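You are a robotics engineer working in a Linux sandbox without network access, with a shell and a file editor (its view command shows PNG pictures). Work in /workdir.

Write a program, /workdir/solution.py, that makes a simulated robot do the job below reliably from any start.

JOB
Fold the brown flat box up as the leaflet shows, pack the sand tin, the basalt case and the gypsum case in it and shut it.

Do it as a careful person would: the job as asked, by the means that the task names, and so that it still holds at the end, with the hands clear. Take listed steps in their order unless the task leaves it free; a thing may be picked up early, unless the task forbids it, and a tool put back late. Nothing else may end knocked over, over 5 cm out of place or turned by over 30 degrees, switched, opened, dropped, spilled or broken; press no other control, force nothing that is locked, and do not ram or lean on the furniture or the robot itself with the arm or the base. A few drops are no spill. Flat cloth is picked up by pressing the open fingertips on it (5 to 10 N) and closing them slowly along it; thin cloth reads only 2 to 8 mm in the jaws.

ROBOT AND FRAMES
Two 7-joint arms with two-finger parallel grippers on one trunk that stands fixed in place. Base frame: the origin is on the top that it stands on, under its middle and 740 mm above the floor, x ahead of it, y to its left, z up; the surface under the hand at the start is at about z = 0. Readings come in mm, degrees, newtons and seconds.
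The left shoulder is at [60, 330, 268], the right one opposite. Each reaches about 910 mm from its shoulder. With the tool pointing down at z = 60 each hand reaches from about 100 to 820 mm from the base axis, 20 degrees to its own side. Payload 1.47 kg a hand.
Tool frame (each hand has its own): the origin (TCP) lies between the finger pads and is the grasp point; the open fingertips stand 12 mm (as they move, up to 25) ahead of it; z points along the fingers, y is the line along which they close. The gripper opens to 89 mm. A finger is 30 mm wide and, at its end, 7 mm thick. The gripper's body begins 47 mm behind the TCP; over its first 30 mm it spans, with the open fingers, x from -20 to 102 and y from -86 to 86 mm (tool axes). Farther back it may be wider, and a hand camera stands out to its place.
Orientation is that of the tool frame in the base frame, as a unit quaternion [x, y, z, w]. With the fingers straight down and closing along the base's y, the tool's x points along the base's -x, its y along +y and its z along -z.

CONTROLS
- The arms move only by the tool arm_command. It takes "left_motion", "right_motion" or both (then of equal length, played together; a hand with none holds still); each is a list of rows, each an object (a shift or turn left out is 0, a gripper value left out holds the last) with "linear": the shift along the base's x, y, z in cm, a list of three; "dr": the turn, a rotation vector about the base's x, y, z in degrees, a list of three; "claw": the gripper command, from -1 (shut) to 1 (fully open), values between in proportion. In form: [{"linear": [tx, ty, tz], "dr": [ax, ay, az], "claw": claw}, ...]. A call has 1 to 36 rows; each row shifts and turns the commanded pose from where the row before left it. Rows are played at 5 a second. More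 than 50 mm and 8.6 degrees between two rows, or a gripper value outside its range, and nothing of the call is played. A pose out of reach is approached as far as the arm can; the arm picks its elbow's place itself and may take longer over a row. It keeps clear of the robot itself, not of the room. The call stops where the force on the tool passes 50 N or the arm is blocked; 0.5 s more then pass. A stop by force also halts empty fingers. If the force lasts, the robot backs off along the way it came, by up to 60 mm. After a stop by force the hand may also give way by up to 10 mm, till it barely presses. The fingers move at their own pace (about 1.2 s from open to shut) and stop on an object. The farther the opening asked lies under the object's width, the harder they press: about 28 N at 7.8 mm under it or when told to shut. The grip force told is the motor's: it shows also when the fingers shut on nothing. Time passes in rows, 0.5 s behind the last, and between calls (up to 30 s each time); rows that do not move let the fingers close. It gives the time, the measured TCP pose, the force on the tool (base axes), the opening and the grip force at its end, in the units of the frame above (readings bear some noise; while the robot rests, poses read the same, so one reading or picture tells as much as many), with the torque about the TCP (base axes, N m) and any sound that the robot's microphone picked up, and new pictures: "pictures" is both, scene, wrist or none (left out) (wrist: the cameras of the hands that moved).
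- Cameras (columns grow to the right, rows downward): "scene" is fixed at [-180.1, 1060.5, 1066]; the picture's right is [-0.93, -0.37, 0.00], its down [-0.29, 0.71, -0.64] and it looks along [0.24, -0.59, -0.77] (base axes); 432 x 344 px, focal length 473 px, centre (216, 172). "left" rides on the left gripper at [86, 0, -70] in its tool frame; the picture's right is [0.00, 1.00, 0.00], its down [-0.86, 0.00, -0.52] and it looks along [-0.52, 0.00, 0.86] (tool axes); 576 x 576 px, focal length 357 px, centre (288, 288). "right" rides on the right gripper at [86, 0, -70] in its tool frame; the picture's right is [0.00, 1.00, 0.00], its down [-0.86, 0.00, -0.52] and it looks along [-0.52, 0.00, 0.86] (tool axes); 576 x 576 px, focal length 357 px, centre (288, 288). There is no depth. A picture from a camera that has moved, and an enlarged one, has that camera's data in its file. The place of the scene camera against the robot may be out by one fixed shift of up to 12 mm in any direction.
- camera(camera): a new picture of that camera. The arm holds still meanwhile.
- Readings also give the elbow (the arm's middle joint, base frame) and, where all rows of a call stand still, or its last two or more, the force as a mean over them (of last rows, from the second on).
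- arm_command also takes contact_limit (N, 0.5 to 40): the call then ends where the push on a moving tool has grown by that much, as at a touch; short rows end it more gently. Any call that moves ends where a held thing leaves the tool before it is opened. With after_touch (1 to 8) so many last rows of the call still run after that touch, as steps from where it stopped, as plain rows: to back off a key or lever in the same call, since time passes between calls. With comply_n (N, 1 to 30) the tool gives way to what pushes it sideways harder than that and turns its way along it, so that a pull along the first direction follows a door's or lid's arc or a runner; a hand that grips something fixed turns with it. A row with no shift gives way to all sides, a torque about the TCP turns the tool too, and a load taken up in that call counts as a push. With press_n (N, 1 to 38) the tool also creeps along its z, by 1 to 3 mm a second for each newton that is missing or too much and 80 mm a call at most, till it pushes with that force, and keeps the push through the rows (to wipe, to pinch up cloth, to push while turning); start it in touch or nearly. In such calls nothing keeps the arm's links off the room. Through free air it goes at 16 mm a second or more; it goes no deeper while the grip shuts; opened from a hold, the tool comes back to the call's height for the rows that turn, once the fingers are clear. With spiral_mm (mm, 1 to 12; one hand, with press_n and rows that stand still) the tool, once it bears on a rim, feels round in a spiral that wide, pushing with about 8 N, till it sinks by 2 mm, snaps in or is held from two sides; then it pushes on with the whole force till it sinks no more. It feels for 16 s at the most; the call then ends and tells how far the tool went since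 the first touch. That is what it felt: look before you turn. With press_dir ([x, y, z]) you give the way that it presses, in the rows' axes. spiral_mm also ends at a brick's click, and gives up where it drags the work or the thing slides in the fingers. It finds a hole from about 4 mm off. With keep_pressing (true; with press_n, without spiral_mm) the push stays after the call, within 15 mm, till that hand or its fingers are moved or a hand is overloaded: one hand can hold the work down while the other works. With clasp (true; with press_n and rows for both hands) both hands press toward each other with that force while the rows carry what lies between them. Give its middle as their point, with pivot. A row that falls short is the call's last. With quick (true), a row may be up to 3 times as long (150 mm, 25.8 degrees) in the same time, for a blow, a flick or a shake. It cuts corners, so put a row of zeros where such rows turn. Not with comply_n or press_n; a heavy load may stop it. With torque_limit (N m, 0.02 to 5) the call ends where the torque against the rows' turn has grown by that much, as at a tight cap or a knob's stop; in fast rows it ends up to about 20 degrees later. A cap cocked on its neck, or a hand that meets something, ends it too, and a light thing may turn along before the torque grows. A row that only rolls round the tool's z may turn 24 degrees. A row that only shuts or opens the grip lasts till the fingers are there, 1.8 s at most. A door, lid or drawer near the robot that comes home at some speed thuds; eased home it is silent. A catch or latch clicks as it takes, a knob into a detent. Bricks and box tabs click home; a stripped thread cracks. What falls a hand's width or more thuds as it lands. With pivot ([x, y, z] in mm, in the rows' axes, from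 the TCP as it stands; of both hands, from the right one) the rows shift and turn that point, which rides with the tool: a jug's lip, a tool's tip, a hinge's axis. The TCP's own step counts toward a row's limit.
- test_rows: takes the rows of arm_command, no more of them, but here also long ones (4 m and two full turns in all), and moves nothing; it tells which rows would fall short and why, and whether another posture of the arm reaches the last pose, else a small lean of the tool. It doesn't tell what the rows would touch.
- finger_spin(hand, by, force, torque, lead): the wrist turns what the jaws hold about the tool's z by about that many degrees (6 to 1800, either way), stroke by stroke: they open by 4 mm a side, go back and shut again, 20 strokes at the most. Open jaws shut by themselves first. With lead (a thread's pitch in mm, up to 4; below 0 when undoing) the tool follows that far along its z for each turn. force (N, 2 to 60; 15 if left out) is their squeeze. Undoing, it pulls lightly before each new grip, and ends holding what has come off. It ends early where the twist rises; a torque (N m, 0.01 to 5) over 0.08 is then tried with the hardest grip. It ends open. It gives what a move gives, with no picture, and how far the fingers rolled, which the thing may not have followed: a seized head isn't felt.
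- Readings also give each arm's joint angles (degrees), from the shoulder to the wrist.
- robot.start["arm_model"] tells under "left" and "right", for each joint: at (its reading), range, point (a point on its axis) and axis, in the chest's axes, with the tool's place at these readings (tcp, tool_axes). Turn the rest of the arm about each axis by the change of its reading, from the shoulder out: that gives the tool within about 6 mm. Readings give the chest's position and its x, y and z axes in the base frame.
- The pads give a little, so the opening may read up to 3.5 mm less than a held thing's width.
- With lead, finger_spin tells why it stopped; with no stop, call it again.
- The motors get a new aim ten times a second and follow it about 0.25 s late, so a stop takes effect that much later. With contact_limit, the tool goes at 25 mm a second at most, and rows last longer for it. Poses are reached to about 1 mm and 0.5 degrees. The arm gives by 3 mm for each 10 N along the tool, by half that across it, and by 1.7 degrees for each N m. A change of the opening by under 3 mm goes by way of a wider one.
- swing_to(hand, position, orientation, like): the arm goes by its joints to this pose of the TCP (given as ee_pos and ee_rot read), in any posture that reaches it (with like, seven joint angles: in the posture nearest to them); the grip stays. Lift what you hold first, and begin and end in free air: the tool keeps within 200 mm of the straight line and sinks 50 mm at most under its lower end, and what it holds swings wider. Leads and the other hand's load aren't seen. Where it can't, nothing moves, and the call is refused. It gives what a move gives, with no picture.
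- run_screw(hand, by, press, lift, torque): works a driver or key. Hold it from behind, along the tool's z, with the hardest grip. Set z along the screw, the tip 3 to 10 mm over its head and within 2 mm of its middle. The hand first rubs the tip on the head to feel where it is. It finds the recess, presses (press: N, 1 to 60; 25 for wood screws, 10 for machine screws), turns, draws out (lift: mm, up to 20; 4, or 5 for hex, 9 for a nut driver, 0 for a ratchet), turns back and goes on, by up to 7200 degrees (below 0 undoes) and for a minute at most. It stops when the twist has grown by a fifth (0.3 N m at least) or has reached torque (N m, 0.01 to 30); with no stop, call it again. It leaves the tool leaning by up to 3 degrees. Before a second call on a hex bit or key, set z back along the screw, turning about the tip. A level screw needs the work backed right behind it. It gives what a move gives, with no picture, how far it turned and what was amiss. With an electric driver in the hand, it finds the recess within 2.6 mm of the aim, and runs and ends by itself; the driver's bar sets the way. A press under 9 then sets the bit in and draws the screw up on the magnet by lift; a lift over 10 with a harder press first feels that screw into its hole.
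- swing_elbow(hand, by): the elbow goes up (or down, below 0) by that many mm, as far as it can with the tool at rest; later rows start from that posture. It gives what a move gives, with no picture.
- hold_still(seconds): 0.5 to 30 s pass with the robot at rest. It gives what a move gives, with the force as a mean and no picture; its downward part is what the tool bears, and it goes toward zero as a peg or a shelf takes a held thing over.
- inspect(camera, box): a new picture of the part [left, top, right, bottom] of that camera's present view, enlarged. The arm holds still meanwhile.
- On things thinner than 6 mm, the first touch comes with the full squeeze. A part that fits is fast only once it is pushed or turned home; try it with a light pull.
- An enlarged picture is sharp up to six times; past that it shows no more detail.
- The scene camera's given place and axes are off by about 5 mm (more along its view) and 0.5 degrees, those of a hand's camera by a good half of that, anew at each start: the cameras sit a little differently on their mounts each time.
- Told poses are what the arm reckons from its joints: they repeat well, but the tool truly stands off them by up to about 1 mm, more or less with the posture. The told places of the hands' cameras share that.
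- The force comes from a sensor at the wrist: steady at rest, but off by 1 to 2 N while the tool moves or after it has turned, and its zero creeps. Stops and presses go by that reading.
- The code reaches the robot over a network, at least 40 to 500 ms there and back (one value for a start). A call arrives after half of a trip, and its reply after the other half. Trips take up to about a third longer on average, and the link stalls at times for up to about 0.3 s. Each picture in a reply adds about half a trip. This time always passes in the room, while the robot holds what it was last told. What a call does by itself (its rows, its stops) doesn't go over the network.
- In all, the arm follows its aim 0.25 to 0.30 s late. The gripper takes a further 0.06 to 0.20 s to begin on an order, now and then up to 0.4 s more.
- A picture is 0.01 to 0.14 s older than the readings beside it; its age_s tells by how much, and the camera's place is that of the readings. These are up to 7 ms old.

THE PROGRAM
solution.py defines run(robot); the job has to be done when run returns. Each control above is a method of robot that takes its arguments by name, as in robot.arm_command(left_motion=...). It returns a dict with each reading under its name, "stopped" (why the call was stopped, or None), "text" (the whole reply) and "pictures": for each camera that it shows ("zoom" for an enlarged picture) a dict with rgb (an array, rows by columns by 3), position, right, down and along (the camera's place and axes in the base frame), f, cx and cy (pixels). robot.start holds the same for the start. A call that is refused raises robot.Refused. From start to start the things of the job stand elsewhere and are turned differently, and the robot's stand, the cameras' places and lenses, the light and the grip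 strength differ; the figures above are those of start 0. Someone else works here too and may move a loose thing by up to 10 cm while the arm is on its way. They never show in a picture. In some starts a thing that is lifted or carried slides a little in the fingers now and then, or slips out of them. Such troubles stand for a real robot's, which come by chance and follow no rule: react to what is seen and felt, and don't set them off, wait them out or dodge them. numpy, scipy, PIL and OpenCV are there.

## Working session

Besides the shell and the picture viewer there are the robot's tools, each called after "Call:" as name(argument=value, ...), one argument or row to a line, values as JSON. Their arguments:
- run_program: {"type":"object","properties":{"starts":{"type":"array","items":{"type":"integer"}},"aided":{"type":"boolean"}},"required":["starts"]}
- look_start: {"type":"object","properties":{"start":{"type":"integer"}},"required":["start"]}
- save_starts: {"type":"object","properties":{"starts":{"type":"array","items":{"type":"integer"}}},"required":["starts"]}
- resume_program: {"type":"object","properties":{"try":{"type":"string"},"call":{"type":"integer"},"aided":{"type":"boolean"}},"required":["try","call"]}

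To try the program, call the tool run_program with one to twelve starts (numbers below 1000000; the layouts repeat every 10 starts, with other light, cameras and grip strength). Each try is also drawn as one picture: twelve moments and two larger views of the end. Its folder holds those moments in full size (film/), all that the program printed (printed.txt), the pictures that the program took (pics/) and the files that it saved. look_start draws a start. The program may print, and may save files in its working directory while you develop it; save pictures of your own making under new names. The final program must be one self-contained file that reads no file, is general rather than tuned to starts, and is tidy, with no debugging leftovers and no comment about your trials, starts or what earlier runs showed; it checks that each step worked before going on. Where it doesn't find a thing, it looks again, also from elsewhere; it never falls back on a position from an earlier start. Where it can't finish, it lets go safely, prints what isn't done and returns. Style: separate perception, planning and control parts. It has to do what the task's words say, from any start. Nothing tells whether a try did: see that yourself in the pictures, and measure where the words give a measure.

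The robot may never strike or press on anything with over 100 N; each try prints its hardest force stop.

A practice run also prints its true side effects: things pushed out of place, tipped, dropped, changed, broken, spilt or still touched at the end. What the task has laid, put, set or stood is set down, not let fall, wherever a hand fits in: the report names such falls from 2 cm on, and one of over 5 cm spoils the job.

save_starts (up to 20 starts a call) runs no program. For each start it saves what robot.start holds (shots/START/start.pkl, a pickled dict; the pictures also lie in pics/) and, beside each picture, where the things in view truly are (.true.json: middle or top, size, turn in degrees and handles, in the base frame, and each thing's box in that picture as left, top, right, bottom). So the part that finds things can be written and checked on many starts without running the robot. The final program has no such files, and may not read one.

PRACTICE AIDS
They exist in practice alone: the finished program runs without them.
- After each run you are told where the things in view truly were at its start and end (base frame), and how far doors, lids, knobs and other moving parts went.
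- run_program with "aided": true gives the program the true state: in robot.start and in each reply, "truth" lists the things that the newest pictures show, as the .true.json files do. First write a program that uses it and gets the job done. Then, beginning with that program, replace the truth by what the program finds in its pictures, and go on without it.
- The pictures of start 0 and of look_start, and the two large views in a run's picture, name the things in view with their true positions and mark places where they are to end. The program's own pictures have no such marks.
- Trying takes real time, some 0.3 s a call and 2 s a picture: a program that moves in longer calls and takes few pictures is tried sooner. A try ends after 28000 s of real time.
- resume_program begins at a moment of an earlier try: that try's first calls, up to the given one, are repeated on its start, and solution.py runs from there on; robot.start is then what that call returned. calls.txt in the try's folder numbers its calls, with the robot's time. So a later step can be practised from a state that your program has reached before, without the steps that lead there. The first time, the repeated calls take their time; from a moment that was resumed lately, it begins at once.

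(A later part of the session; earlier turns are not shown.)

```bash
cd /workdir && wc -l src/*.py && cat src/10_geometry.py src/15_robot.py
```

```text
  144 src/10_geometry.py
  110 src/15_robot.py
  141 src/20_box.py
  358 src/30_perception.py
  251 src/40_steps.py
  372 src/45_planner.py
  368 src/50_control.py
  234 src/60_job.py
 1978 total
"""Folds the flat mailer box, packs the three samples into it and shuts it.

Parts: models (geometry, robot, box), perception, planning, control, and the job.
Lengths are in mm, angles in degrees and forces in N.
"""
import collections
import contextlib
import itertools
from dataclasses import dataclass, field, replace

import cv2
import numpy as np
from scipy.ndimage import map_coordinates
from scipy.optimize import least_squares
from scipy.spatial import cKDTree
from scipy.spatial.transform import Rotation

# ======================================================================
# Models: geometry
# ======================================================================

UP = np.array([0.0, 0.0, 1.0])
HANDS = ("left", "right")


class Setback(Exception):
    """A step did not go as planned; it may be tried again."""


def vec(x, y, z=0.0):
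    return np.array([x, y, z], float)


def sin(angle):
    return np.sin(np.radians(angle))


def cos(angle):
    return np.cos(np.radians(angle))


def wrap(angle):
    return (angle + 180.0) % 360.0 - 180.0


def norm(vectors):
    return np.linalg.norm(vectors, axis=-1)


def bearing(vectors):
    return np.degrees(np.arctan2(vectors[..., 1], vectors[..., 0]))


def turn(rotation_vector):
    return Rotation.from_rotvec(rotation_vector, degrees=True).as_matrix()


def turn_between(first, second):
    return Rotation.from_matrix(second @ np.swapaxes(first, -1, -2)).as_rotvec(degrees=True)


def down(heading):
    """Tool axes with the fingers straight down and the camera's side toward the heading."""
    return turn(np.multiply.outer(heading, UP)) * [1.0, -1.0, -1.0]


def leaning(axes, toward, angle):
    """The tool axes with the top of the hand leant toward a level direction."""
    return turn(np.cross(UP, toward) * angle) @ axes


def other(hand):
    return HANDS[1 - HANDS.index(hand)]


@dataclass(frozen=True, eq=False)
class Pose:
    """A tool pose, with the opening asked for (None: as it is) and the force to exert."""
    p: np.ndarray
    axes: np.ndarray
    gap: float = None
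    push: np.ndarray = field(default_factory=lambda: np.zeros(3))

    def moved(self, shift):
        return replace(self, p=self.p + shift)

    def at_height(self, z):
        return Pose(vec(self.p[0], self.p[1], z), self.axes, self.gap)

    def opened(self, gap):
        return replace(self, gap=gap)

    def pushing(self, force):
        return replace(self, push=np.asarray(force, float))


@dataclass(frozen=True)
class Place:
    """Where a thing stands on the table; maps its own frame to the base frame."""
    x: float
    y: float
    yaw: float

    @property
    def origin(self):
        return vec(self.x, self.y)

    @property
    def axes(self):
        c, s = cos(self.yaw), sin(self.yaw)
        return np.array([[c, -s, 0.0], [s, c, 0.0], [0.0, 0.0, 1.0]])

    @property
    def array(self):
        return np.array([self.x, self.y, self.yaw], float)

    def point(self, local):
        return np.asarray(local, float) @ self.axes.T + self.origin

    def local(self, point):
        return (np.asarray(point, float) - self.origin) @ self.axes

    def pose(self, local):
        return Pose(self.point(local.p), self.axes @ local.axes, local.gap, self.axes @ local.push)


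def placed(places, points):
    """Points (k, 3) of a thing's frame for each row (x, y, yaw) of places: (n, k, 3)."""
    c, s = cos(places[:, 2:3]), sin(places[:, 2:3])
    x = places[:, 0:1] + c * points[:, 0] - s * points[:, 1]
    y = places[:, 1:2] + s * points[:, 0] + c * points[:, 1]
    return np.stack([x, y, np.broadcast_to(points[:, 2], x.shape)], -1)


def grid(*ranges):
    return np.stack(np.meshgrid(*ranges, indexing="ij"), -1).reshape(-1, len(ranges)).astype(float)


def distances(first, second):
    """All distances between two sets of points (..., n, 3) and (..., m, 3)."""
    square = (first ** 2).sum(-1)[..., None] + (second ** 2).sum(-1)[..., None, :]
    return np.sqrt(np.maximum(square - 2 * first @ np.swapaxes(second, -1, -2), 0))


# ======================================================================
# Models: the robot
# ======================================================================

UPPER_ARM = (293.0, 52.5)        # along the link, and its offset
FOREARM = (342.5, 77.5)
WRIST = (247.0, 76.0)            # from the TCP back along the tool, then toward the shoulder
WRIST_REACH = (128.0, 645.0)     # least and greatest distance of the wrist from the shoulder
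TURN_LIMIT = 172.0               # of the first and the last joint
JOINT_GIVE = np.array([0.2, 0.9, 1.5, 1.2, 5.0, 2.7, 3.0]) * 1e-6   # rad per N mm
WIDE_OPEN = 89.0
FINGER_HALF_WIDTH = 15.0

# Balls (x, y, z, radius) that enclose the hand, in its tool frame, and the mast, in the base frame.
HAND_BALLS = np.array([
    (0, 0, -251, 44), (0, 0, -206, 44), (0, 0, -156, 47), (0, 0, -106, 48), (0, 23, -68, 32),
    (0, -23, -68, 32), (0, 0, -30, 44), (-37, 0, -80, 24), (55, 0, -101, 24), (94, 0, -82, 27)], float)
FINGER_BALLS = np.array([(0, 1, 8, 17), (0, -1, 8, 17), (0, 1, -30, 36), (0, -1, -30, 36)], float)
ARM_RADII = np.array([58, 58, 55, 55, 55, 55, 60, 60, 62, 50], float)
BALL_RADII = np.concatenate([ARM_RADII, HAND_BALLS[:, 3], FINGER_BALLS[:, 3]])
MAST_BALLS = np.array(
    [(0, 0, 10, 52), (0, 0, 45, 50), (5, 0, 80, 42), (-55, 0, 85, 42)]
    + [(-20 - 0.25 * (z - 120), 0, z, 28) for z in range(120, 640, 40)], float)
FOOT_RADIUS = 66.0


def tip_reach(gap):
    """How far the fingertips stand ahead of the TCP at this opening."""
    return float(np.interp(gap, [0, 11, 22, 33, 44, 56, 67, 78, 89],
                           [24.4, 25.1, 25.2, 24.8, 23.7, 21.8, 19.3, 16.0, 12.0]))


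def tip_at(point, axes, gap=0.0):
    """The pose that has the middle of the fingertips at the point."""
    return Pose(np.asarray(point, float) - axes[:, 2] * tip_reach(gap), axes, gap)


class Arm:
    """Kinematics, bulk and give of one arm, with its elbow straight up."""

    def __init__(self, hand, start):
        self.model = start["arm_model"][hand]
        self.shoulder = np.add(start["chest position"], self.model["point"][0])
        self.sign = np.sign(self.model["axis"][0][2])
        self.column = np.array([(*self.shoulder[:2], z, FOOT_RADIUS) for z in range(0, 301, 50)])

    def give(self, joints):
        """The matrix that takes a force at the fingertips to their deflection."""
        axes, shift, points, lines = np.eye(3), np.zeros(3), [], []
        for angle, zero, point, line in zip(joints, self.model["at"], self.model["point"], self.model["axis"]):
            points.append(axes @ point + shift)
            lines.append(axes @ line)
            axes = axes @ turn(np.multiply(line, angle - zero))
            shift = points[-1] - axes @ point
        along = axes @ self.model["tool_axes"][2]
        levers = np.cross(lines, axes @ self.model["tcp"] + shift + tip_reach(0) * along - points)
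        return levers.T * JOINT_GIVE @ levers + 0.074 * np.eye(3) + 0.173 * np.outer(along, along)

    def polar(self, p, axes):
        """Poses as rows of azimuth, radius, height, twist of the hand, and its tilt about x and y."""
        out = p - self.shoulder
        across = np.cross(-UP, axes[..., 2])
        size = norm(across)[..., None]
        tilt = across / np.maximum(size, 1e-9) * np.degrees(np.arcsin(np.minimum(size, 1)))
        twist = wrap(bearing((turn(-tilt) @ axes)[..., 0]) - bearing(out))
        return np.stack([bearing(out), norm(out[..., :2]), p[..., 2], twist, tilt[..., 0], tilt[..., 1]], -1)

    def cartesian(self, polar):
        azimuth, radius, z, twist, tilt_x, tilt_y = polar.T
        p = np.stack([self.shoulder[0] + radius * cos(azimuth), self.shoulder[1] + radius * sin(azimuth), z], -1)
        return p, turn(np.stack([tilt_x, tilt_y, 0 * z], -1)) @ down(azimuth + twist)

    def plane(self, p, axes):
        """For poses (n): the arm's level direction, its wrist in that plane and the pitch of both links."""
        top = p - WRIST[0] * axes[:, :, 2] - self.shoulder
        radius = norm(top[:, :2])
        wrist = np.stack([radius - WRIST[1], top[:, 2]], -1)
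        span, upper, fore = norm(wrist), np.hypot(*UPPER_ARM), np.hypot(*FOREARM)
        opening = np.degrees(np.arccos(np.clip((span ** 2 + upper ** 2 - fore ** 2) / (2 * span * upper), -1, 1)))
        rise = bearing(wrist) + opening
        elbow = upper * np.stack([cos(rise), sin(rise)], -1)
        upper_pitch = 90 - rise - bearing(np.array(UPPER_ARM))
        fore_pitch = 90 + bearing(wrist - elbow) - bearing(np.array(FOREARM))
        return top * [1, 1, 0] / np.maximum(radius, 1)[:, None], wrist, upper_pitch, fore_pitch

    def posture(self, pose):
        out, _, upper, fore = (value[0] for value in self.plane(pose.p[None], pose.axes[None]))
        roll = wrap(bearing(out) - bearing(pose.axes[:, 0]))
        return [float(a) for a in (self.sign * bearing(out), upper, 0, 180 - upper - fore, 0, fore, self.sign * roll)]

    def balls(self, p, axes, gap):
        """For poses (n): the centres of the enclosing balls (n, k, 3) and the room left to the joints' ends."""
        out, wrist, upper, fore = self.plane(p, axes)
        inward = self.sign * np.cross(UP, out)
        rise = UP * cos(upper)[:, None] + out * sin(upper)[:, None]
        back = UP * cos(fore)[:, None] - out * sin(fore)[:, None]
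        centre = self.shoulder + out * wrist[:, :1] + UP * wrist[:, 1:]
        arm = [self.shoulder + rise * length + inward * bulge for length, bulge in ((0, 78), (90, 60), (200, 10), (290, 55))]
        arm += [centre + back * length for length in (295, 220, 150, 80, 5)] + [centre + 10 * out + 75 * axes[:, :, 2]]
        fingers = np.tile(FINGER_BALLS[:, :3], (len(p), 1, 1))
        fingers[..., 1] *= np.reshape(gap, (-1, 1)) / 2 + 1
        local = np.concatenate([np.tile(HAND_BALLS[:, :3], (len(p), 1, 1)), fingers], 1)
        hand = p[:, None] + local @ np.swapaxes(axes, 1, 2)
        twist = wrap(bearing(axes[:, :, 0]) - bearing(out))
        span = norm(wrist)
        spare = np.min([span - WRIST_REACH[0], WRIST_REACH[1] - span, wrist[:, 0] - 90,
                        TURN_LIMIT - abs(twist), TURN_LIMIT - abs(bearing(out))], 0)
        return np.concatenate([np.stack(arm, 1), hand], 1), spare
```

```bash
cd /workdir && cat src/20_box.py src/40_steps.py
```

```text
# ======================================================================
# Models: the box and the samples
# ======================================================================
# Box frame: the origin lies under the middle of the bottom, v points to the lid, u across.

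CARD = 3.0
WALL_HEIGHT = 51.0


@dataclass(frozen=True)
class Panel:
    parent: str
    hinge: tuple      # a point (u, v) of the crease on the flat blank
    out: tuple        # the way from the crease to the free edge
    width: float      # from the crease to the free edge
    outline: tuple


def both_sides(*half):
    return half + tuple((-u, v) for u, v in reversed(half))


def blank():
    """The panels of the blank, each after the one that it hangs on."""
    panels = {
        "bottom": Panel(None, (0, 0), (0, 1), 0, both_sides((91.5, -96.4), (91.5, 96.5))),
        "front wall": Panel("bottom", (0, -96.4), (0, -1), 47.6, both_sides((92, -96.4), (92, -144))),
        "wall top": Panel("front wall", (0, -144), (0, -1), 7, both_sides((88, -144), (87.7, -151))),
        "inner wall": Panel("wall top", (0, -151), (0, -1), 44, both_sides(
            (87.7, -151), (85.2, -195), (67, -195), (66, -198), (34, -198), (33, -195))),
        "back wall": Panel("bottom", (0, 96.5), (0, 1), 48.5, both_sides((91.5, 96.5), (91.5, 145))),
        "lid": Panel("back wall", (0, 145), (0, 1), 183.5, both_sides((87.5, 145), (87.5, 328.5))),
        "flap": Panel("lid", (0, 328.5), (0, 1), 39, both_sides((82.5, 328.5), (71.2, 367.5))),
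    }
    for side, s in (("left", -1), ("right", 1)):
        def outline(*points):
            return tuple((s * u, v) for u, v in points)
        panels[f"{side} side"] = Panel("bottom", (s * 91.5, 0), (s, 0), 48, outline(
            (91.5, -94), (138.5, -94), (138.5, 95), (91.5, 95)))
        panels[f"{side} front ear"] = Panel(f"{side} side", (s * 91.5, -92.5), (0, -1), 59.5, outline(
            (94, -92.5), (136.3, -92.5), (136.3, -132), (126.2, -152), (94, -152)))
        panels[f"{side} back ear"] = Panel(f"{side} side", (s * 91.5, 94), (0, 1), 55, outline(
            (94, 94), (136.4, 94), (136.4, 129), (126.7, 149), (94, 149)))
        panels[f"{side} wing"] = Panel("lid", (s * 87.5, 0), (s, 0), 38.8, outline(
            (87.5, 151.3), (94.5, 153), (102.2, 157.5), (110, 166), (118, 178), (126.3, 194),
            (126.3, 307), (87.5, 322)))
    return panels


PANELS = blank()
FLAT = dict.fromkeys(PANELS, 0.0)
OUTLINES = {name: np.array([(u, v, CARD / 2) for u, v in panel.outline]) for name, panel in PANELS.items()}


def panel_frames(angles):
    """For each panel, the turn and shift that take it from the flat blank to these crease angles."""
    frames = {None: (np.eye(3), np.zeros(3))}
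    for name, panel in PANELS.items():
        axes, shift = frames[panel.parent]
        hinge = vec(*panel.hinge, CARD / 2)
        folded = axes @ turn(vec(panel.out[1], -panel.out[0]) * angles[name])
        frames[name] = folded, shift + axes @ hinge - folded @ hinge
    return frames


def folded(points_by_panel, angles):
    frames = panel_frames(angles)
    return np.concatenate([points @ frames[name][0].T + frames[name][1] for name, points in points_by_panel.items()])


def along_outline(outline, spacing):
    """Points along a closed outline, clear of its corners, and the outline's direction at each."""
    points, directions = [], []
    for a, b in zip(outline, np.roll(outline, -1, 0)):
        count = int(norm(b - a) / spacing)
        points += [a + (b - a) * (k + 0.5) / count for k in range(count)]
        directions += [(b - a) / norm(b - a)] * count
    return np.reshape(points, (-1, 3)), np.reshape(directions, (-1, 3))


def covering(outline, spacing=25):
    """Points all over a panel."""
    low, high = outline.min(0), outline.max(0)
    inner = grid(*(np.arange(low[k] + spacing, high[k] - spacing / 2, spacing) for k in (0, 1)), [CARD / 2])
    return np.concatenate([outline, along_outline(outline, spacing)[0], inner])


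EDGE_SAMPLES = {name: along_outline(outline, 7) for name, outline in OUTLINES.items()}
SURFACE = {name: covering(outline) for name, outline in OUTLINES.items()}


def front_locked(angles):
    return angles["front wall"] > 82 and angles["inner wall"] > 80


def wings_tucked(angles):
    return angles["back wall"] > 80 and angles["lid"] > 50 and min(angles["left wing"], angles["right wing"]) > 78


def loose_creases(angles):
    """The creases that may have crept, each with the angle by which it is uncertain."""
    locked = ("front wall", "wall top", "inner wall") if front_locked(angles) else ()
    return {name: 3.0 for name, angle in angles.items() if angle != 0 and name not in locked and "ear" not in name}


@dataclass(frozen=True)
class Box:
    place: Place
    angles: dict

    def bent(self, changes):
        return Box(self.place, {**self.angles, **changes})

    def surface(self):
        return self.place.point(folded(SURFACE, self.angles))

    def frames(self):
        axes, origin = self.place.axes, self.place.origin
        return {name: (axes @ a, axes @ b + origin) for name, (a, b) in panel_frames(self.angles).items()}


@dataclass(frozen=True, eq=False)
class Sample:
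    hues: tuple           # the range of its colour's hue
    corners: np.ndarray   # of its coloured part
    grips: tuple          # (heading of the hand against it, width between the fingers)
    symmetry: int         # the turn after which it looks the same
    slot: tuple           # where it goes in the box


SAMPLE_HEIGHT = 20.0
CASE_CORNERS = grid([-35, 35], [-24, 24], [2, SAMPLE_HEIGHT])
CASE_GRIPS = ((0, 48), (180, 48), (90, 70), (-90, 70))
TIN_RIM = np.array([(26.5 * cos(a), 26.5 * sin(a), z) for a in range(0, 360, 15) for z in (14, SAMPLE_HEIGHT)])
SAMPLES = {
    "sand tin": Sample((-15, 20), TIN_RIM, tuple((a, 53) for a in range(0, 360, 30)), 15, (0, -36)),
    "basalt case": Sample((200, 245), CASE_CORNERS, CASE_GRIPS, 180, (40, 38)),
    "gypsum case": Sample((105, 170), CASE_CORNERS, CASE_GRIPS, 180, (-40, 38)),
}


# ======================================================================
# Planning: the steps of the leaflet, and the ways two hands can stand for each
# ======================================================================
# Poses in this part are in the box frame.

HOVER = 105.0          # height of the TCP at which the fingertips are clear of the walls
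CREASE_MOMENT = 250.0  # N mm with which a long crease resists
BACK_HINGE, FRONT_MIDDLE = 96.5, -93.0


@dataclass(frozen=True, eq=False)
class Peg:
    """The shut fingers as a peg that works at one crease; poses give its leading bottom edge."""
    hinge: np.ndarray
    out: np.ndarray
    heading: float

    def shifted(self, outward=0.0, upward=0.0):
        return replace(self, hinge=self.hinge + outward * self.out + upward * UP)

    def at(self, radius, z, lean=4.0, force=(0.0, 0.0)):
        axes = leaning(down(self.heading), self.out, lean)
        trailing = FINGER_HALF_WIDTH * axes[:, 0] * np.sign(axes[:, 0] @ self.out)
        pose = tip_at(self.hinge + radius * self.out + z * UP + trailing, axes)
        return pose.pushing(force[0] * self.out + force[1] * UP)

    def on_panel(self, radius, angle, lean=4.0, overlap=0.0, inward=0.0, around=0.0):
        """Against the outside of the panel when it is folded by the angle, reaching past that spot by the overlap."""
        c, s = cos(angle), sin(angle)
        return self.at(radius * c + CARD / 2 * s - overlap * sin(lean),
                       radius * s + CARD / 2 * (1 - c) - overlap * cos(lean),
                       lean, (-inward * c - around * s, -inward * s + around * c))


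def peg_for(name, along, flipped=False):
    """A peg at this panel's crease, so far along it; unless flipped, the camera is on the outside."""
    out = vec(*PANELS[name].out)
    return Peg(vec(*PANELS[name].hinge) + along * vec(abs(out[1]), abs(out[0])), out, bearing(out) + 180 * flipped)


def ear_pose(name, heading, angle, z=20.0):
    """The peg against the outside of an ear that is folded by the angle."""
    ear = PANELS[name]
    side, end = np.sign(ear.hinge[0]), ear.out[1]
    along, outside = vec(-side * sin(angle), end * cos(angle)), vec(side * cos(angle), end * sin(angle))
    return tip_at(vec(*ear.hinge, z) + 33 * along + 17 * outside, down(heading))


def jaw_pose(heading, v, z, gap=0.0, force=(0.0, 0.0)):
    """At the middle of the front wall, with the tip of the inner finger's pad at v and z."""
    return tip_at(vec(0, v - gap / 2, z), down(heading), gap).pushing(vec(0, *force))


def flap_pose(u, heading, angle, height, gap):
    """Astride the standing flap, with the whole lid raised by the angle about the back wall's crease."""
    raised, upright = turn(vec(angle, 0)), turn(vec(-0.4 * angle, 0))
    flap = vec(0, PANELS["flap"].hinge[1] - BACK_HINGE) + upright @ vec(0, 0, height + 25)
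    return Pose(vec(u, BACK_HINGE, CARD / 2) + raised @ flap, raised @ upright @ down(heading), gap)


def lid_peg(u, heading=90.0):
    """A peg at the lid's crease when the back wall stands."""
    return Peg(vec(u, BACK_HINGE, PANELS["back wall"].width), vec(0, 1), heading)


def wing_pose(side, heading, back, lid, u=89.0, force=0.0, ahead=0.0):
    """The peg against the outside of a wing, at these angles of the back wall and the lid."""
    wall, total = PANELS["back wall"].width, back + lid
    v = BACK_HINGE + wall * cos(back) + 140 * cos(total) - 18 * sin(total) - ahead
    z = CARD / 2 + wall * sin(back) + 140 * sin(total) + 18 * cos(total)
    return Peg(vec(0, v), vec(side, 0), heading).at(u, z, force=(-force, 0))


@dataclass(frozen=True, eq=False)
class Stance:
    """One hand's part in a step: its telling poses, from the one where it hovers on."""
    poses: list
    cost: float = 0.0
    detail: object = None


@dataclass(frozen=True, eq=False)
class Step:
    name: str
    kind: str
    panel: str
    result: dict      # the crease angles that it leaves
    outcomes: list    # the angles that it may leave when it goes wrong
    pairs: list       # stances of the working and the helping hand, and a cost


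def hover_then(*poses):
    return [poses[0].at_height(HOVER), *poses]


def holding_stances(spots):
    return [Stance(hover_then(tip_at(vec(u, v, CARD), down(heading))), detail=vec(u, v))
            for u, v in spots for heading in range(0, 360, 45)]


def wall_grips(spots, headings):
    return [Stance(hover_then(Pose(vec(u, v, 43), down(heading), 32)), 0.02 * min(abs(u), abs(v)))
            for u, v in spots for heading in headings]


def raising_pairs(name, alongs, holding_spots, farthest):
    """One hand raises a flat panel, the other holds the blank down in line with it."""
    width, helpers, pairs = PANELS[name].width, holding_stances(holding_spots), []
    for along, flipped in itertools.product(alongs, (False, True)):
        peg = peg_for(name, along, flipped)
        worker = Stance(hover_then(peg.at(width + 7, 0, 1), peg.on_panel(width - 11, farthest)),
                        0.04 * abs(along - np.mean(alongs)), peg)
        for helper in helpers:
            aside = norm(np.cross(peg.out, helper.detail - peg.hinge))
            if aside <= 45:
                pairs.append((worker, helper, 0.002 * aside ** 2))
    return pairs


def sweep_of(name, angles):
    return [{name: float(angle)} for angle in angles]


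def side_step(side, sign):
    name = f"{side} side"
    ears = {f"{side} front ear": -13.0, f"{side} back ear": -13.0}
    spots = grid([-sign * 35, -sign * 58], range(-60, 61, 30))
    return Step(f"raise the {name}", "raise_side", name, {name: 88.0, **ears},
                sweep_of(name, range(0, 80, 4)) + [{name: float(angle), **ears} for angle in range(60, 112, 2)],
                raising_pairs(name, (-65, -35, 0, 35, 65), spots, 150))


def ear_step(side, end):
    name = f"{side} {end} ear"
    toward = PANELS[name].out[1]
    pegs = [peg_for(f"{side} side", 68 * toward, flipped) for flipped in (False, True)]
    workers = [Stance(hover_then(*(ear_pose(name, peg.heading, angle) for angle in (-42, 50, 170)), peg.at(22, 38, 0)),
                      detail=peg) for peg in pegs]
    helpers = holding_stances(grid([-50, 0, 50], [0, -60, -125] if toward > 0 else [0, 60, 130]))
    return Step(f"fold the {name} in", "fold_ear", name, {name: 89.0}, sweep_of(name, (-13, 0)),
                [(worker, helper, 0.04 * norm(helper.detail - vec(*PANELS[name].hinge)))
                 for worker in workers for helper in helpers])


def squaring_step(side, sign):
    name = f"{side} side"
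    pegs = [peg_for(name, along, flipped) for along in (-60, 0, 60) for flipped in (False, True)]
    workers = [Stance(hover_then(peg.at(22, 38, 0), peg.at(-5, 38, 0)), detail=peg) for peg in pegs]
    helpers = holding_stances(grid([0, -sign * 50], [-55, 0, 55]))
    return Step(f"set the {name} upright", "square_side", name, {name: 89.0}, sweep_of(name, range(60, 100, 2)),
                [(worker, helper, 0.04 * abs(helper.detail[1] - worker.detail.hinge[1]))
                 for worker in workers for helper in helpers])


def front_step():
    peg = peg_for("front wall", 0)
    workers = [Stance(hover_then(peg.at(106, 0, 1), peg.on_panel(97, 35, overlap=10), jaw_pose(-90, -66, 56),
                                 jaw_pose((heading - 90) / 2, -63, 56), jaw_pose(heading, -63, 40, 46),
                                 jaw_pose(heading, -70, 6, 30)), detail=heading) for heading in (0, -180)]
    helpers = holding_stances(grid([-30, 0, 30], [66]))
    kinks = ((0, 0), (5, 15), (15, 28), (35, 30), (56, 40), (85, 95))
    return Step("roll the front wall over and lock it", "roll_front", "front wall",
                {"front wall": 90.0, "wall top": 85.0, "inner wall": 95.0},
                [{"front wall": wall, "wall top": top, "inner wall": inner}
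                 for wall in range(0, 81, 5) for top, inner in kinks],
                [(worker, helper, 0.05 * abs(helper.detail[0])) for worker in workers for helper in helpers])


def wing_step(side, sign):
    name = f"{side} wing"
    return Step(f"raise the {name}", "raise_wing", name, {name: 64.0}, sweep_of(name, range(0, 100, 4)),
                raising_pairs(name, (215, 250, 285), grid([-sign * 35, -sign * 58], range(190, 300, 30)), 118))


def flap_step():
    return Step("raise the lid's flap", "raise_flap", "flap", {"flap": 89.0}, sweep_of("flap", range(0, 120, 4)),
                raising_pairs("flap", (-40, 0, 40), grid([-40, 0, 40], [170, 195]), 150))


def back_step():
    workers = []
    for u, heading in itertools.product((-30, 0, 30), (0, 180)):
        peg = peg_for("back wall", u)
        workers.append(Stance(hover_then(
            flap_pose(u, heading, 0, 14, 30), flap_pose(u, heading, 42, 14, 0), peg.at(242, 5, 3),
            peg.on_panel(230, 25, 15, 28), peg.on_panel(230, 55, 15, 35), peg.on_panel(230, 90, 0, 40),
            lid_peg(u).on_panel(150, 125, 0)), 0.03 * abs(u), (u, heading)))
    helpers = wall_grips([(u, FRONT_MIDDLE) for u in (-60, 0, 60)], (0, 180))
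    return Step("raise the back wall and the lid", "raise_back", "back wall", {"back wall": 41.0, "lid": 16.0},
                [{"back wall": back, "lid": lid} for back, lid in grid(range(0, 70, 5), range(0, 31, 6))],
                [(worker, helper, 0) for worker in workers for helper in helpers])


def lid_outcomes():
    tucked = {"back wall": 90.0, "left wing": 87.0, "right wing": 87.0}
    return ([{**tucked, "lid": float(lid)} for lid in range(30, 93, 2)]
            + [{"back wall": back, "lid": lid, "left wing": 64.0, "right wing": 64.0}
               for back, lid in grid(range(30, 91, 6), range(10, 71, 6))])


def tuck_step():
    def stances(side):
        return [Stance([wing_pose(side, heading, 41, 16, 120).moved(70 * UP), wing_pose(side, heading, 41, 16, 120)]
                       + [wing_pose(side, heading, *angles) for angles in ((41, 16), (90, 25), (90, 73))]
                       + [wing_pose(side, heading, 90, 73, 104).moved(z * UP) for z in (0, 50)],
                       3 * (side * cos(heading) < 0), heading) for heading in (0, 180)]
    return Step("lower the lid with its wings inside", "tuck_wings", "lid",
                {"back wall": 90.0, "lid": 67.0, "left wing": 87.0, "right wing": 87.0}, lid_outcomes(),
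                [(worker, helper, 0) for worker in stances(1) for helper in stances(-1)])


def shut_step():
    pegs = [(lid_peg(u), radius) for u in (-45, 0, 45) for radius in (90, 115)]
    workers = [Stance([peg.on_panel(radius, 165, 0).moved(55 * UP), peg.on_panel(radius, 170, 0)],
                      0.04 * abs(peg.hinge[0]) + 0.05 * (115 - radius), (peg, radius)) for peg, radius in pegs]
    guides = [Peg(vec(u, 0), vec(0, -1), -90) for u in (-50, 0, 50)]
    helpers = [Stance([guide.at(130, 100, 12), guide.at(85, 60, 12), guide.at(130, 62, 12)],
                      0.03 * abs(guide.hinge[0]), guide) for guide in guides]
    return Step("shut the lid with its flap inside", "press_shut", "lid", {"lid": 90.0}, lid_outcomes(),
                [(worker, helper, 0) for worker in workers for helper in helpers])


SIDES = (("left", -1), ("right", 1))
# The stages follow the leaflet; within a stage the order is free.
STAGES = (
    [side_step(*side) for side in SIDES],
    [ear_step(side, end) for side, _ in SIDES for end in ("front", "back")],
    [squaring_step(*side) for side in SIDES],
    [front_step()],
    [wing_step(*side) for side in SIDES] + [flap_step()],
    [back_step()],
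    [tuck_step()],
    [shut_step()],
)


def is_done(step, angles):
    angle = angles[step.panel]
    if step.kind == "raise_side":
        ears = max(angles[name] for name, panel in PANELS.items() if panel.parent == step.panel)
        return angle > (60 if ears > 45 else 84)
    return {"fold_ear": angle > 80, "square_side": not 60 < angle < 85 or front_locked(angles),
            "roll_front": front_locked(angles), "raise_wing": angle > 52, "raise_flap": angle > 78,
            "raise_back": angle + angles["lid"] > 42, "tuck_wings": wings_tucked(angles),
            "press_shut": wings_tucked(angles) and angle > 87}[step.kind]


def steps_left(angles):
    return tuple(step for stage in STAGES for step in stage if not is_done(step, angles))
```

```bash
cd /workdir && cat src/45_planner.py
```

```text
# ======================================================================
# Planning: room to move, where to put things, and the ways there
# ======================================================================

AMPLE, LEAST = 25.0, 2.0   # clearances: enough, and the least that is accepted
MOVING_COST = 15.0         # of shifting the box once, on the scale of crowding()
LONGEST_DRAG = 20          # places of a route
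RIMS = {name: np.concatenate([outline, along_outline(outline, 30)[0]]) for name, outline in OUTLINES.items()}


def crowding(clearance):
    return np.where(clearance < LEAST, np.inf, 0.1 * np.maximum(AMPLE - clearance, 0) ** 2)


def apart(first, second):
    """The clearance between two arms, given by their balls."""
    return (distances(first, second) - BALL_RADII - BALL_RADII[:, None]).min((-1, -2))


def polyline(knots, steps_for):
    """The knots with points put in between; steps_for tells how many steps a leg needs."""
    legs = [np.linspace(a, b, int(np.ceil(steps_for(a, b))) + 1)[1:] for a, b in zip(knots, knots[1:])]
    return np.concatenate([np.asarray(knots[:1], float)] + legs)


class Room:
    """The robot, the table and the leaflet."""

    def __init__(self, start):
        self.arms = {hand: Arm(hand, start) for hand in HANDS}
        self.table = self.leaflet = None
        self.feet = np.array([MAST_BALLS[0]] + [arm.column[0] for arm in self.arms.values()])

    def arm_clearance(self, hand, p, axes, gap):
        """For poses (n): the arm's balls, and how clear it is of its joints' ends and of what stands fixed."""
        balls, spare = self.arms[hand].balls(p, axes, gap)

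        def clearance(fixed):
            return (distances(balls, fixed[:, :3]) - fixed[:, 3]).min(-1) - BALL_RADII

        others = np.concatenate([MAST_BALLS, self.arms[other(hand)].column])
        spare = np.minimum(spare, clearance(others).min(1))
        spare = np.minimum(spare, clearance(self.arms[hand].column)[:, len(ARM_RADII):].min(1))
        if self.leaflet:
            spare = np.minimum(spare, (self.leaflet.distance(balls) - BALL_RADII).min(1))
        return balls, spare

    def stance_clearance(self, hand, poses, places):
        """The same for poses (k) in the frame of a thing at each of some places (n), taken in one go."""
        count = len(places)
        p = placed(places, np.array([pose.p for pose in poses]))
        axes = turn(np.outer(places[:, 2], UP))[:, None] @ np.array([pose.axes for pose in poses])
        balls, spare = self.arm_clearance(hand, p.reshape(-1, 3), axes.reshape(-1, 3, 3),
                                          np.tile([pose.gap for pose in poses], count))
        twist = wrap(bearing(axes[..., 0]) - bearing(p - self.arms[hand].shoulder))
        spare = np.where(np.ptp(twist, axis=1) > 180, -np.inf, spare.reshape(count, -1).min(1))
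        return balls.reshape(count, len(poses), -1, 3).astype(np.float32), spare

    def screens(self, hand, poses):
        """Balls of the robot that may stand in this hand's view."""
        balls = [MAST_BALLS] + [arm.column for arm in self.arms.values()]
        for name, pose in poses.items():
            own = np.column_stack([self.arms[name].balls(pose.p[None], pose.axes[None], pose.gap)[0][0], BALL_RADII])
            balls.append(own[:len(ARM_RADII)] if name == hand else own)
        return np.concatenate(balls)

    def panel_clearance(self, points, places):
        """Flat card slides under the robot's feet, raised card does not; none may touch the leaflet."""
        world = placed(places, points)
        spare = self.leaflet.distance(world).min(1) if self.leaflet else np.full(len(places), np.inf)
        if points[:, 2].max() > 2 * CARD:
            spare = np.minimum(spare, (distances(world * [1, 1, 0], self.feet[:, :3] * [1, 1, 0])
                                       - self.feet[:, 3]).min((1, 2)) + 5)
        return spare


class Chart:
    """What the steps cost with the box at each of some places."""

    def __init__(self, room, places):
        self.room, self.places = room, places
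        self.support = 30 - room.table.distance(placed(places, OUTLINES["bottom"])).max(1)
        self.panels, self.steps = {}, {}

    def box_clearance(self, angles):
        spare, frames = self.support, panel_frames(angles)
        for name, rim in RIMS.items():
            points = rim @ frames[name][0].T + frames[name][1]
            key = np.rint(points).tobytes()
            if key not in self.panels:
                self.panels[key] = self.room.panel_clearance(points, self.places)
            spare = np.minimum(spare, self.panels[key])
        return spare

    def hands(self, step, grudges=None):
        """For each place the least cost of the hands' stances, and the working hand and the stances for it."""
        cost, choice = np.full(len(self.places), np.inf), np.full(len(self.places), None)
        for hand in HANDS:
            workers = {worker: self.room.stance_clearance(hand, worker.poses, self.places)
                       for worker in dict.fromkeys(pair[0] for pair in step.pairs)}
            reached = np.flatnonzero(np.max([spare for _, spare in workers.values()], 0) >= LEAST)
            for helper in dict.fromkeys(pair[1] for pair in step.pairs) if len(reached) else ():
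                helper_balls, helper_spare = self.room.stance_clearance(other(hand), helper.poses, self.places[reached])
                for worker, _, extra in (pair for pair in step.pairs if pair[1] is helper):
                    balls, spare = workers[worker]
                    extra += worker.cost + helper.cost + (grudges or {}).get((hand, worker), 0)
                    spare = np.minimum(spare[reached], helper_spare)
                    hopeful = crowding(spare) + extra < cost[reached]
                    index, moments = reached[hopeful], np.arange(max(len(worker.poses), len(helper.poses)))
                    between = apart(balls[index].take(moments, 1, mode="clip"),
                                    helper_balls[hopeful].take(moments, 1, mode="clip")).min(1)
                    total = crowding(np.minimum(spare[hopeful], between)) + extra
                    better = total < cost[index]
                    cost[index[better]], choice[index[better]] = total[better], Casting(hand, worker, helper)
        return cost, choice

    def cost(self, step, angles):
        if step not in self.steps:
            self.steps[step] = self.hands(step)[0]
        stages = [{**angles, **{name: angles[name] + share * (end - angles[name]) for name, end in step.result.items()}}
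                  for share in (0.15, 0.5, 1)]
        return self.steps[step] + crowding(np.min([self.box_clearance(stage) for stage in stages], 0))


@dataclass(frozen=True)
class Casting:
    """Which hand works in a step, and how both stand."""
    hand: str
    worker: Stance
    helper: Stance


@dataclass(frozen=True)
class Leg:
    step: Step
    place: Place
    angles: dict   # before the step


def walls_to_grip(angles):
    grips = wall_grips([(u, FRONT_MIDDLE) for u in (-50, 0, 50)], (0, 180)) if front_locked(angles) else []
    for side, sign in SIDES:
        if 75 < angles[f"{side} side"] < 105:
            grips += wall_grips([(sign * 92, v) for v in (-50, 0, 50)], (90, -90))
    return grips


def spots_to_drag(place, goal):
    """Pulled in line with its middle, the flat blank does not turn."""
    middle, way = vec(0, 80), place.local(goal.origin)
    return [replace(stance, cost=0.4 * norm(np.cross(stance.detail - middle, way)) / max(norm(way), 1)
                    + 0.03 * norm(stance.detail - middle))
            for stance in holding_stances(grid([-40, 0, 40], [0, 40, 80, 120, 160]))]


class Planner:
    """Chooses where the box stands for each step, and how it and the samples get to their places."""

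    def __init__(self, room, yaw):
        self.room = room
        self.spots = grid(range(120, 331, 12), range(-400, 401, 25))
        crosswise = 180.0 * round(yaw / 180)
        self.chart = Chart(room, np.concatenate([self.places_at(crosswise + slant) for slant in (-16, -8, 0, 8, 16)]))

    def places_at(self, yaw):
        places = np.column_stack([self.spots, np.full(len(self.spots), yaw)])
        walls = self.room.panel_clearance(RIMS["bottom"] + 10 * UP, places)
        return places[np.minimum(walls, Chart(self.room, places).support) > LEAST]

    def itinerary(self, box, steps):
        """The cheapest order of the steps, each with a place for the box."""
        flat = not walls_to_grip(box.angles)   # a flat blank can be dragged but not turned
        nearby = Chart(self.room, np.vstack([box.place.array] + [self.places_at(box.place.yaw)] * flat))
        places = np.concatenate([nearby.places, self.chart.places])
        known = {}

        def solve(left, angles):
            if not left:
                return np.zeros(len(places)), None, None
            if left not in known:
                stage = next(stage for stage in STAGES if left[0] in stage)
                options = [step for step in left if step in stage]
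                costs = np.array([np.concatenate([nearby.cost(step, angles), self.chart.cost(step, angles)])
                                  + solve(tuple(s for s in left if s is not step), {**angles, **step.result})[0]
                                  for step in options])
                value, goal = costs.min(0), np.arange(len(places))
                usable = np.flatnonzero(np.isfinite(value[:len(nearby.places) if flat and left == steps else None]))
                if len(usable) and not wings_tucked(angles):
                    moved = (MOVING_COST + value[usable] + 0.03 * distances(places[:, :2], places[usable, :2])
                             + 0.1 * abs(wrap(places[:, 2:] - places[usable, 2])))
                    goal = np.where(moved.min(1) < value, usable[moved.argmin(1)], goal)
                    value = np.minimum(value, moved.min(1))
                known[left] = value, goal, [options[k] for k in costs.argmin(0)]
            return known[left]

        if not np.isfinite(solve(steps, box.angles)[0][0]):
            raise Setback("there is no room for the hands")
        legs, at, angles, left = [], 0, box.angles, steps
        while left:
            _, goal, best = known[left]
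            at = goal[at]
            legs.append(Leg(best[at], Place(*places[at]), angles))
            angles, left = {**angles, **best[at].result}, tuple(s for s in left if s is not best[at])
        return legs

    def route(self, start, goal, angles):
        """Places (n, 3) along which the box slides from start to goal."""
        first, last = start.array, np.array([goal.x, goal.y, start.yaw + wrap(goal.yaw - start.yaw)])
        detours = [[(x, first[1], yaw), (x, last[1], yaw)]
                   for x in np.unique(self.spots[:, 0])[::2] for yaw in {first[2], last[2]}]

        def steps_for(a, b):
            return max(norm(np.subtract(a, b)[:2]) / 12, abs(a[2] - b[2]) / 2)

        def cost(route):
            spare = Chart(self.room, route).box_clearance(angles)
            return len(route) + 0.05 * (np.maximum(min(AMPLE, spare[0], spare[-1]) - spare, 0) ** 2).sum()

        return min((polyline([first, *vias, last], steps_for) for vias in [[]] + detours), key=cost)

    def escort(self, route, stances):
        """The hand and stance that can follow the box farthest along the route, and that part of the route."""
        options = []
        for hand, stance in itertools.product(HANDS, stances):
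            spare = self.room.stance_clearance(hand, stance.poses, route)[1]
            count = np.argmax(np.append(spare, -1) < 8)
            if count > 1:
                options.append((-count, stance.cost + float(crowding(spare[:count].min())), hand, stance))
        if not options:
            raise Setback("no hand can shift the box")
        count, _, hand, stance = min(options, key=lambda option: option[:2])
        return hand, stance, route[:-count]

    def claimed_ground(self, box, legs):
        """Points of the table that the box or the fingers at its rim will pass over."""
        places, at = [], box.place
        for leg in legs:
            route = self.route(at, leg.place, leg.angles)[2:] if leg.place != at else []
            places.append(placed(np.vstack([leg.place.array, *route]), folded(SURFACE, leg.angles)).reshape(-1, 3))
            at = leg.place
        return cKDTree(np.concatenate(places)[:, :2])

    def free_spots(self, claimed, neighbours):
        """Spots (n, 2) of the table where a sample is out of the way."""
        spots = grid(range(-400, 701, 25), range(-700, 701, 25), [10])
        free = (self.room.table.distance(spots) < -60) & (claimed.query(spots[:, :2])[0] > 120)
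        if self.room.leaflet:
            free &= self.room.leaflet.distance(spots) > 90
        for place in neighbours:
            free &= norm(spots - place.origin) > 115
        return spots[free, :2]

    def transfer(self, sample, place, goals, goal_level, clutter):
        """The best hand, grasp (in the sample's frame), width and goal (one row of goals) to move a sample."""
        options = []
        for hand, (heading, width), lean in itertools.product(HANDS, sample.grips, (0, 10, -10, 20, -20, 28, -28)):
            grasp = grasp_pose(heading, width, lean)
            balls, spare = self.room.stance_clearance(hand, grasp_stance(grasp, 0), place.array[None])
            fingers = balls[0, 1, -len(FINGER_BALLS):]
            beside = (clutter.query(fingers)[0] - FINGER_BALLS[:, 3]).min() + 12
            cost = crowding(min(spare[0], beside)) + 1.5 * abs(lean) + 0.6 * width
            if np.isfinite(cost) and len(goals) and (goal_level == 0 or (lean == 0 and width < 60)):
                poses = grasp_stance(grasp, goal_level) + grasp_stance(grasp_pose(heading, width, 0), goal_level)
                costs = (cost + crowding(self.room.stance_clearance(hand, poses, goals)[1])
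                         + 0.02 * norm(goals[:, :2] - place.array[:2]) + 0.01 * abs(wrap(goals[:, 2] - place.yaw)))
                options.append((costs.min(), hand, grasp, width, Place(*goals[costs.argmin()])))
        best = min(options, key=lambda option: option[0], default=(np.inf,))
        return best[1:] if np.isfinite(best[0]) else None


def grasp_pose(heading, width, lean):
    axes = leaning(down(heading), down(heading)[:, 0], lean)
    lowest = 3.5 + FINGER_HALF_WIDTH * sin(abs(lean))
    tips = vec(0, 0, SAMPLE_HEIGHT / 2) + axes[:, 2] * (SAMPLE_HEIGHT / 2 - lowest) / cos(lean)
    return tip_at(tips, axes, width).opened(min(WIDE_OPEN, width + 22))


def grasp_stance(grasp, level):
    return [grasp.at_height(HOVER + 25), grasp.moved(level * UP)]


def viewpoints(room, box, height=380.0, swing=0.0):
    """A pose for each hand from which its camera looks along the box from one end."""
    lengthwise = folded(OUTLINES, box.angles)[:, 1]
    middle, options = (lengthwise.min() + lengthwise.max()) / 2, {}
    for hand, end in zip(HANDS, np.sign(cos(box.place.yaw)) * np.array([1, -1])):
        ahead, outward, turned = grid(range(0, 201, 25), range(-240, 121, 40), range(-60, 61, 15)).T
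        p = box.place.point([vec(0, middle + end * (130 + shift), height) for shift in outward]) + np.outer(ahead, [1, 0, 0])
        axes = down(box.place.yaw + end * (90 + swing) + turned)
        balls, spare = room.arm_clearance(hand, p, axes, WIDE_OPEN)
        cost = ahead + 0.5 * abs(outward) + abs(turned) + 20 * np.maximum(30 - spare, 0)
        best = np.argsort(cost)[:40]
        options[hand] = p[best], axes[best], balls[best], cost[best]
    left, right = options.values()
    cost = left[3][:, None] + right[3] + 20 * np.maximum(70 - apart(left[2][:, None], right[2]), 0)
    picks = np.unravel_index(cost.argmin(), cost.shape)
    return {hand: Pose(options[hand][0][k], options[hand][1][k], WIDE_OPEN) for hand, k in zip(HANDS, picks)}


def resting(arm, twist):
    """Polar pose in which an arm is out of the other's way."""
    return np.array([15 * np.sign(arm.shoulder[1]), 300, 400, np.clip(twist, -140, 140), 0, 0])


def standing_by(room, hand, polar, poses):
    """A pose for the idle hand near its present polar pose, clear of these poses of the other."""
    arm = room.arms[hand]
    options = np.vstack([polar, resting(arm, polar[3]) + grid(np.sign(arm.shoulder[1]) * np.arange(-30, 46, 15),
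                                                              [-40, 0, 80], [0], [-60, 0, 60], [0], [0])])
    p, axes = arm.cartesian(options)
    balls, spare = room.arm_clearance(hand, p, axes, WIDE_OPEN)
    busy = room.arms[other(hand)].balls(np.array([pose.p for pose in poses]), np.array([pose.axes for pose in poses]),
                                        WIDE_OPEN)[0]
    spare = np.minimum(spare, apart(balls[:, None], busy).min(1) - 50)
    best = np.argmin(norm(options - polar) + 30 * np.maximum(AMPLE - spare, 0))
    return Pose(p[best], axes[best])


def candidate_ways(room, start, goal):
    """Knots (k, hand, polar pose) of ways from start to goal, the plainest first."""
    rng = np.random.default_rng(0)
    rest = np.array([resting(room.arms[hand], twist) for hand, twist in zip(HANDS, (start + goal)[:, 3] / 2)])
    moving = (abs(goal - start).max(1) > 1e-6)[:, None]
    for detour in ["none", "twist first", "twist last", "aside"] + ["random"] * 30:
        for first, height in itertools.product((None, 0, 1), (0, 140, 200, 290, 400)):
            above = [np.where(moving, np.maximum(end, [-np.inf, 0, height, -np.inf, -np.inf, -np.inf]), end)
                     for end in (start, goal)]
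            twist = np.arange(6) == 3
            via = {"none": (above[0] + above[1]) / 2, "twist first": np.where(twist, goal, above[0]),
                   "twist last": np.where(twist, start, above[1]), "aside": rest,
                   "random": (above[0] + above[1]) / 2 + rng.normal(size=(2, 6)) * [20, 90, 0, 50, 0, 0]}[detour]
            middle = [np.where(moving, via, start), above[1]]
            if first is not None:
                leads = (np.arange(2) == first)[:, None]
                middle = [np.where(leads, middle[0], above[0]), np.where(leads, middle[1], above[0]),
                          np.where(leads, above[1], middle[0]), above[1]] if detour != "aside" else \
                         [middle[0], np.where(leads, above[1], middle[0]), above[1]]
            yield np.array([start, above[0], *middle, goal])


def find_way(room, start, goal, gaps, clutter, laden=None):
    """Polar poses (row, hand, 6) that take both hands from start to goal, clear of everything."""
    def steps_for(a, b):
        change, radius = b - a, np.maximum(a, b)[:, 1]
        shift = norm(np.stack([np.radians(change[:, 0]) * radius, change[:, 1], change[:, 2]], -1))
        return max(shift.max() / 46, np.hypot(change[:, 0] + change[:, 3], norm(change[:, 4:])).max() / 7.8)

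    best = np.inf, None
    for count, knots in enumerate(candidate_ways(room, start, goal)):
        way = polyline(knots, lambda a, b: 2 * steps_for(a, b))
        bodies, spare = [], np.inf
        for k, hand in enumerate(HANDS):
            p, axes = room.arms[hand].cartesian(way[:, k])
            balls, own = room.arm_clearance(hand, p, axes, np.interp(np.arange(len(way)), [4, 16], gaps[hand]))
            own = np.minimum(own, (clutter.query(balls)[0] - BALL_RADII).min(1))
            if hand == laden:
                own = np.minimum(own, clutter.query(p[:, None] + grid([-30, 0, 30], [-30, 0, 30], [-26]))[0].min(1))
            bodies.append(balls)
            spare = np.minimum(spare, np.minimum(own, TURN_LIMIT + 15 - abs(way[:, k, 3])))
        spare = np.minimum(spare, apart(*bodies))
        from_start, to_goal = np.arange(len(way)), np.arange(len(way))[::-1]
        wanted = np.minimum(AMPLE, np.minimum(spare[0] + from_start, spare[-1] + to_goal))
        lack = (np.maximum(wanted - spare, 0) ** 2).sum()
        if spare.min() >= min(spare[0], spare[-1], 8) - 4 and len(way) + 0.1 * lack < best[0]:
            best = len(way) + 0.1 * lack, knots, lack
        if count % 5 == 4 and best[1] is not None and best[2] < 6 * count:
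            break
    if best[1] is None:
        raise Setback("the hands find no free way")
    return polyline(best[1], steps_for)
```

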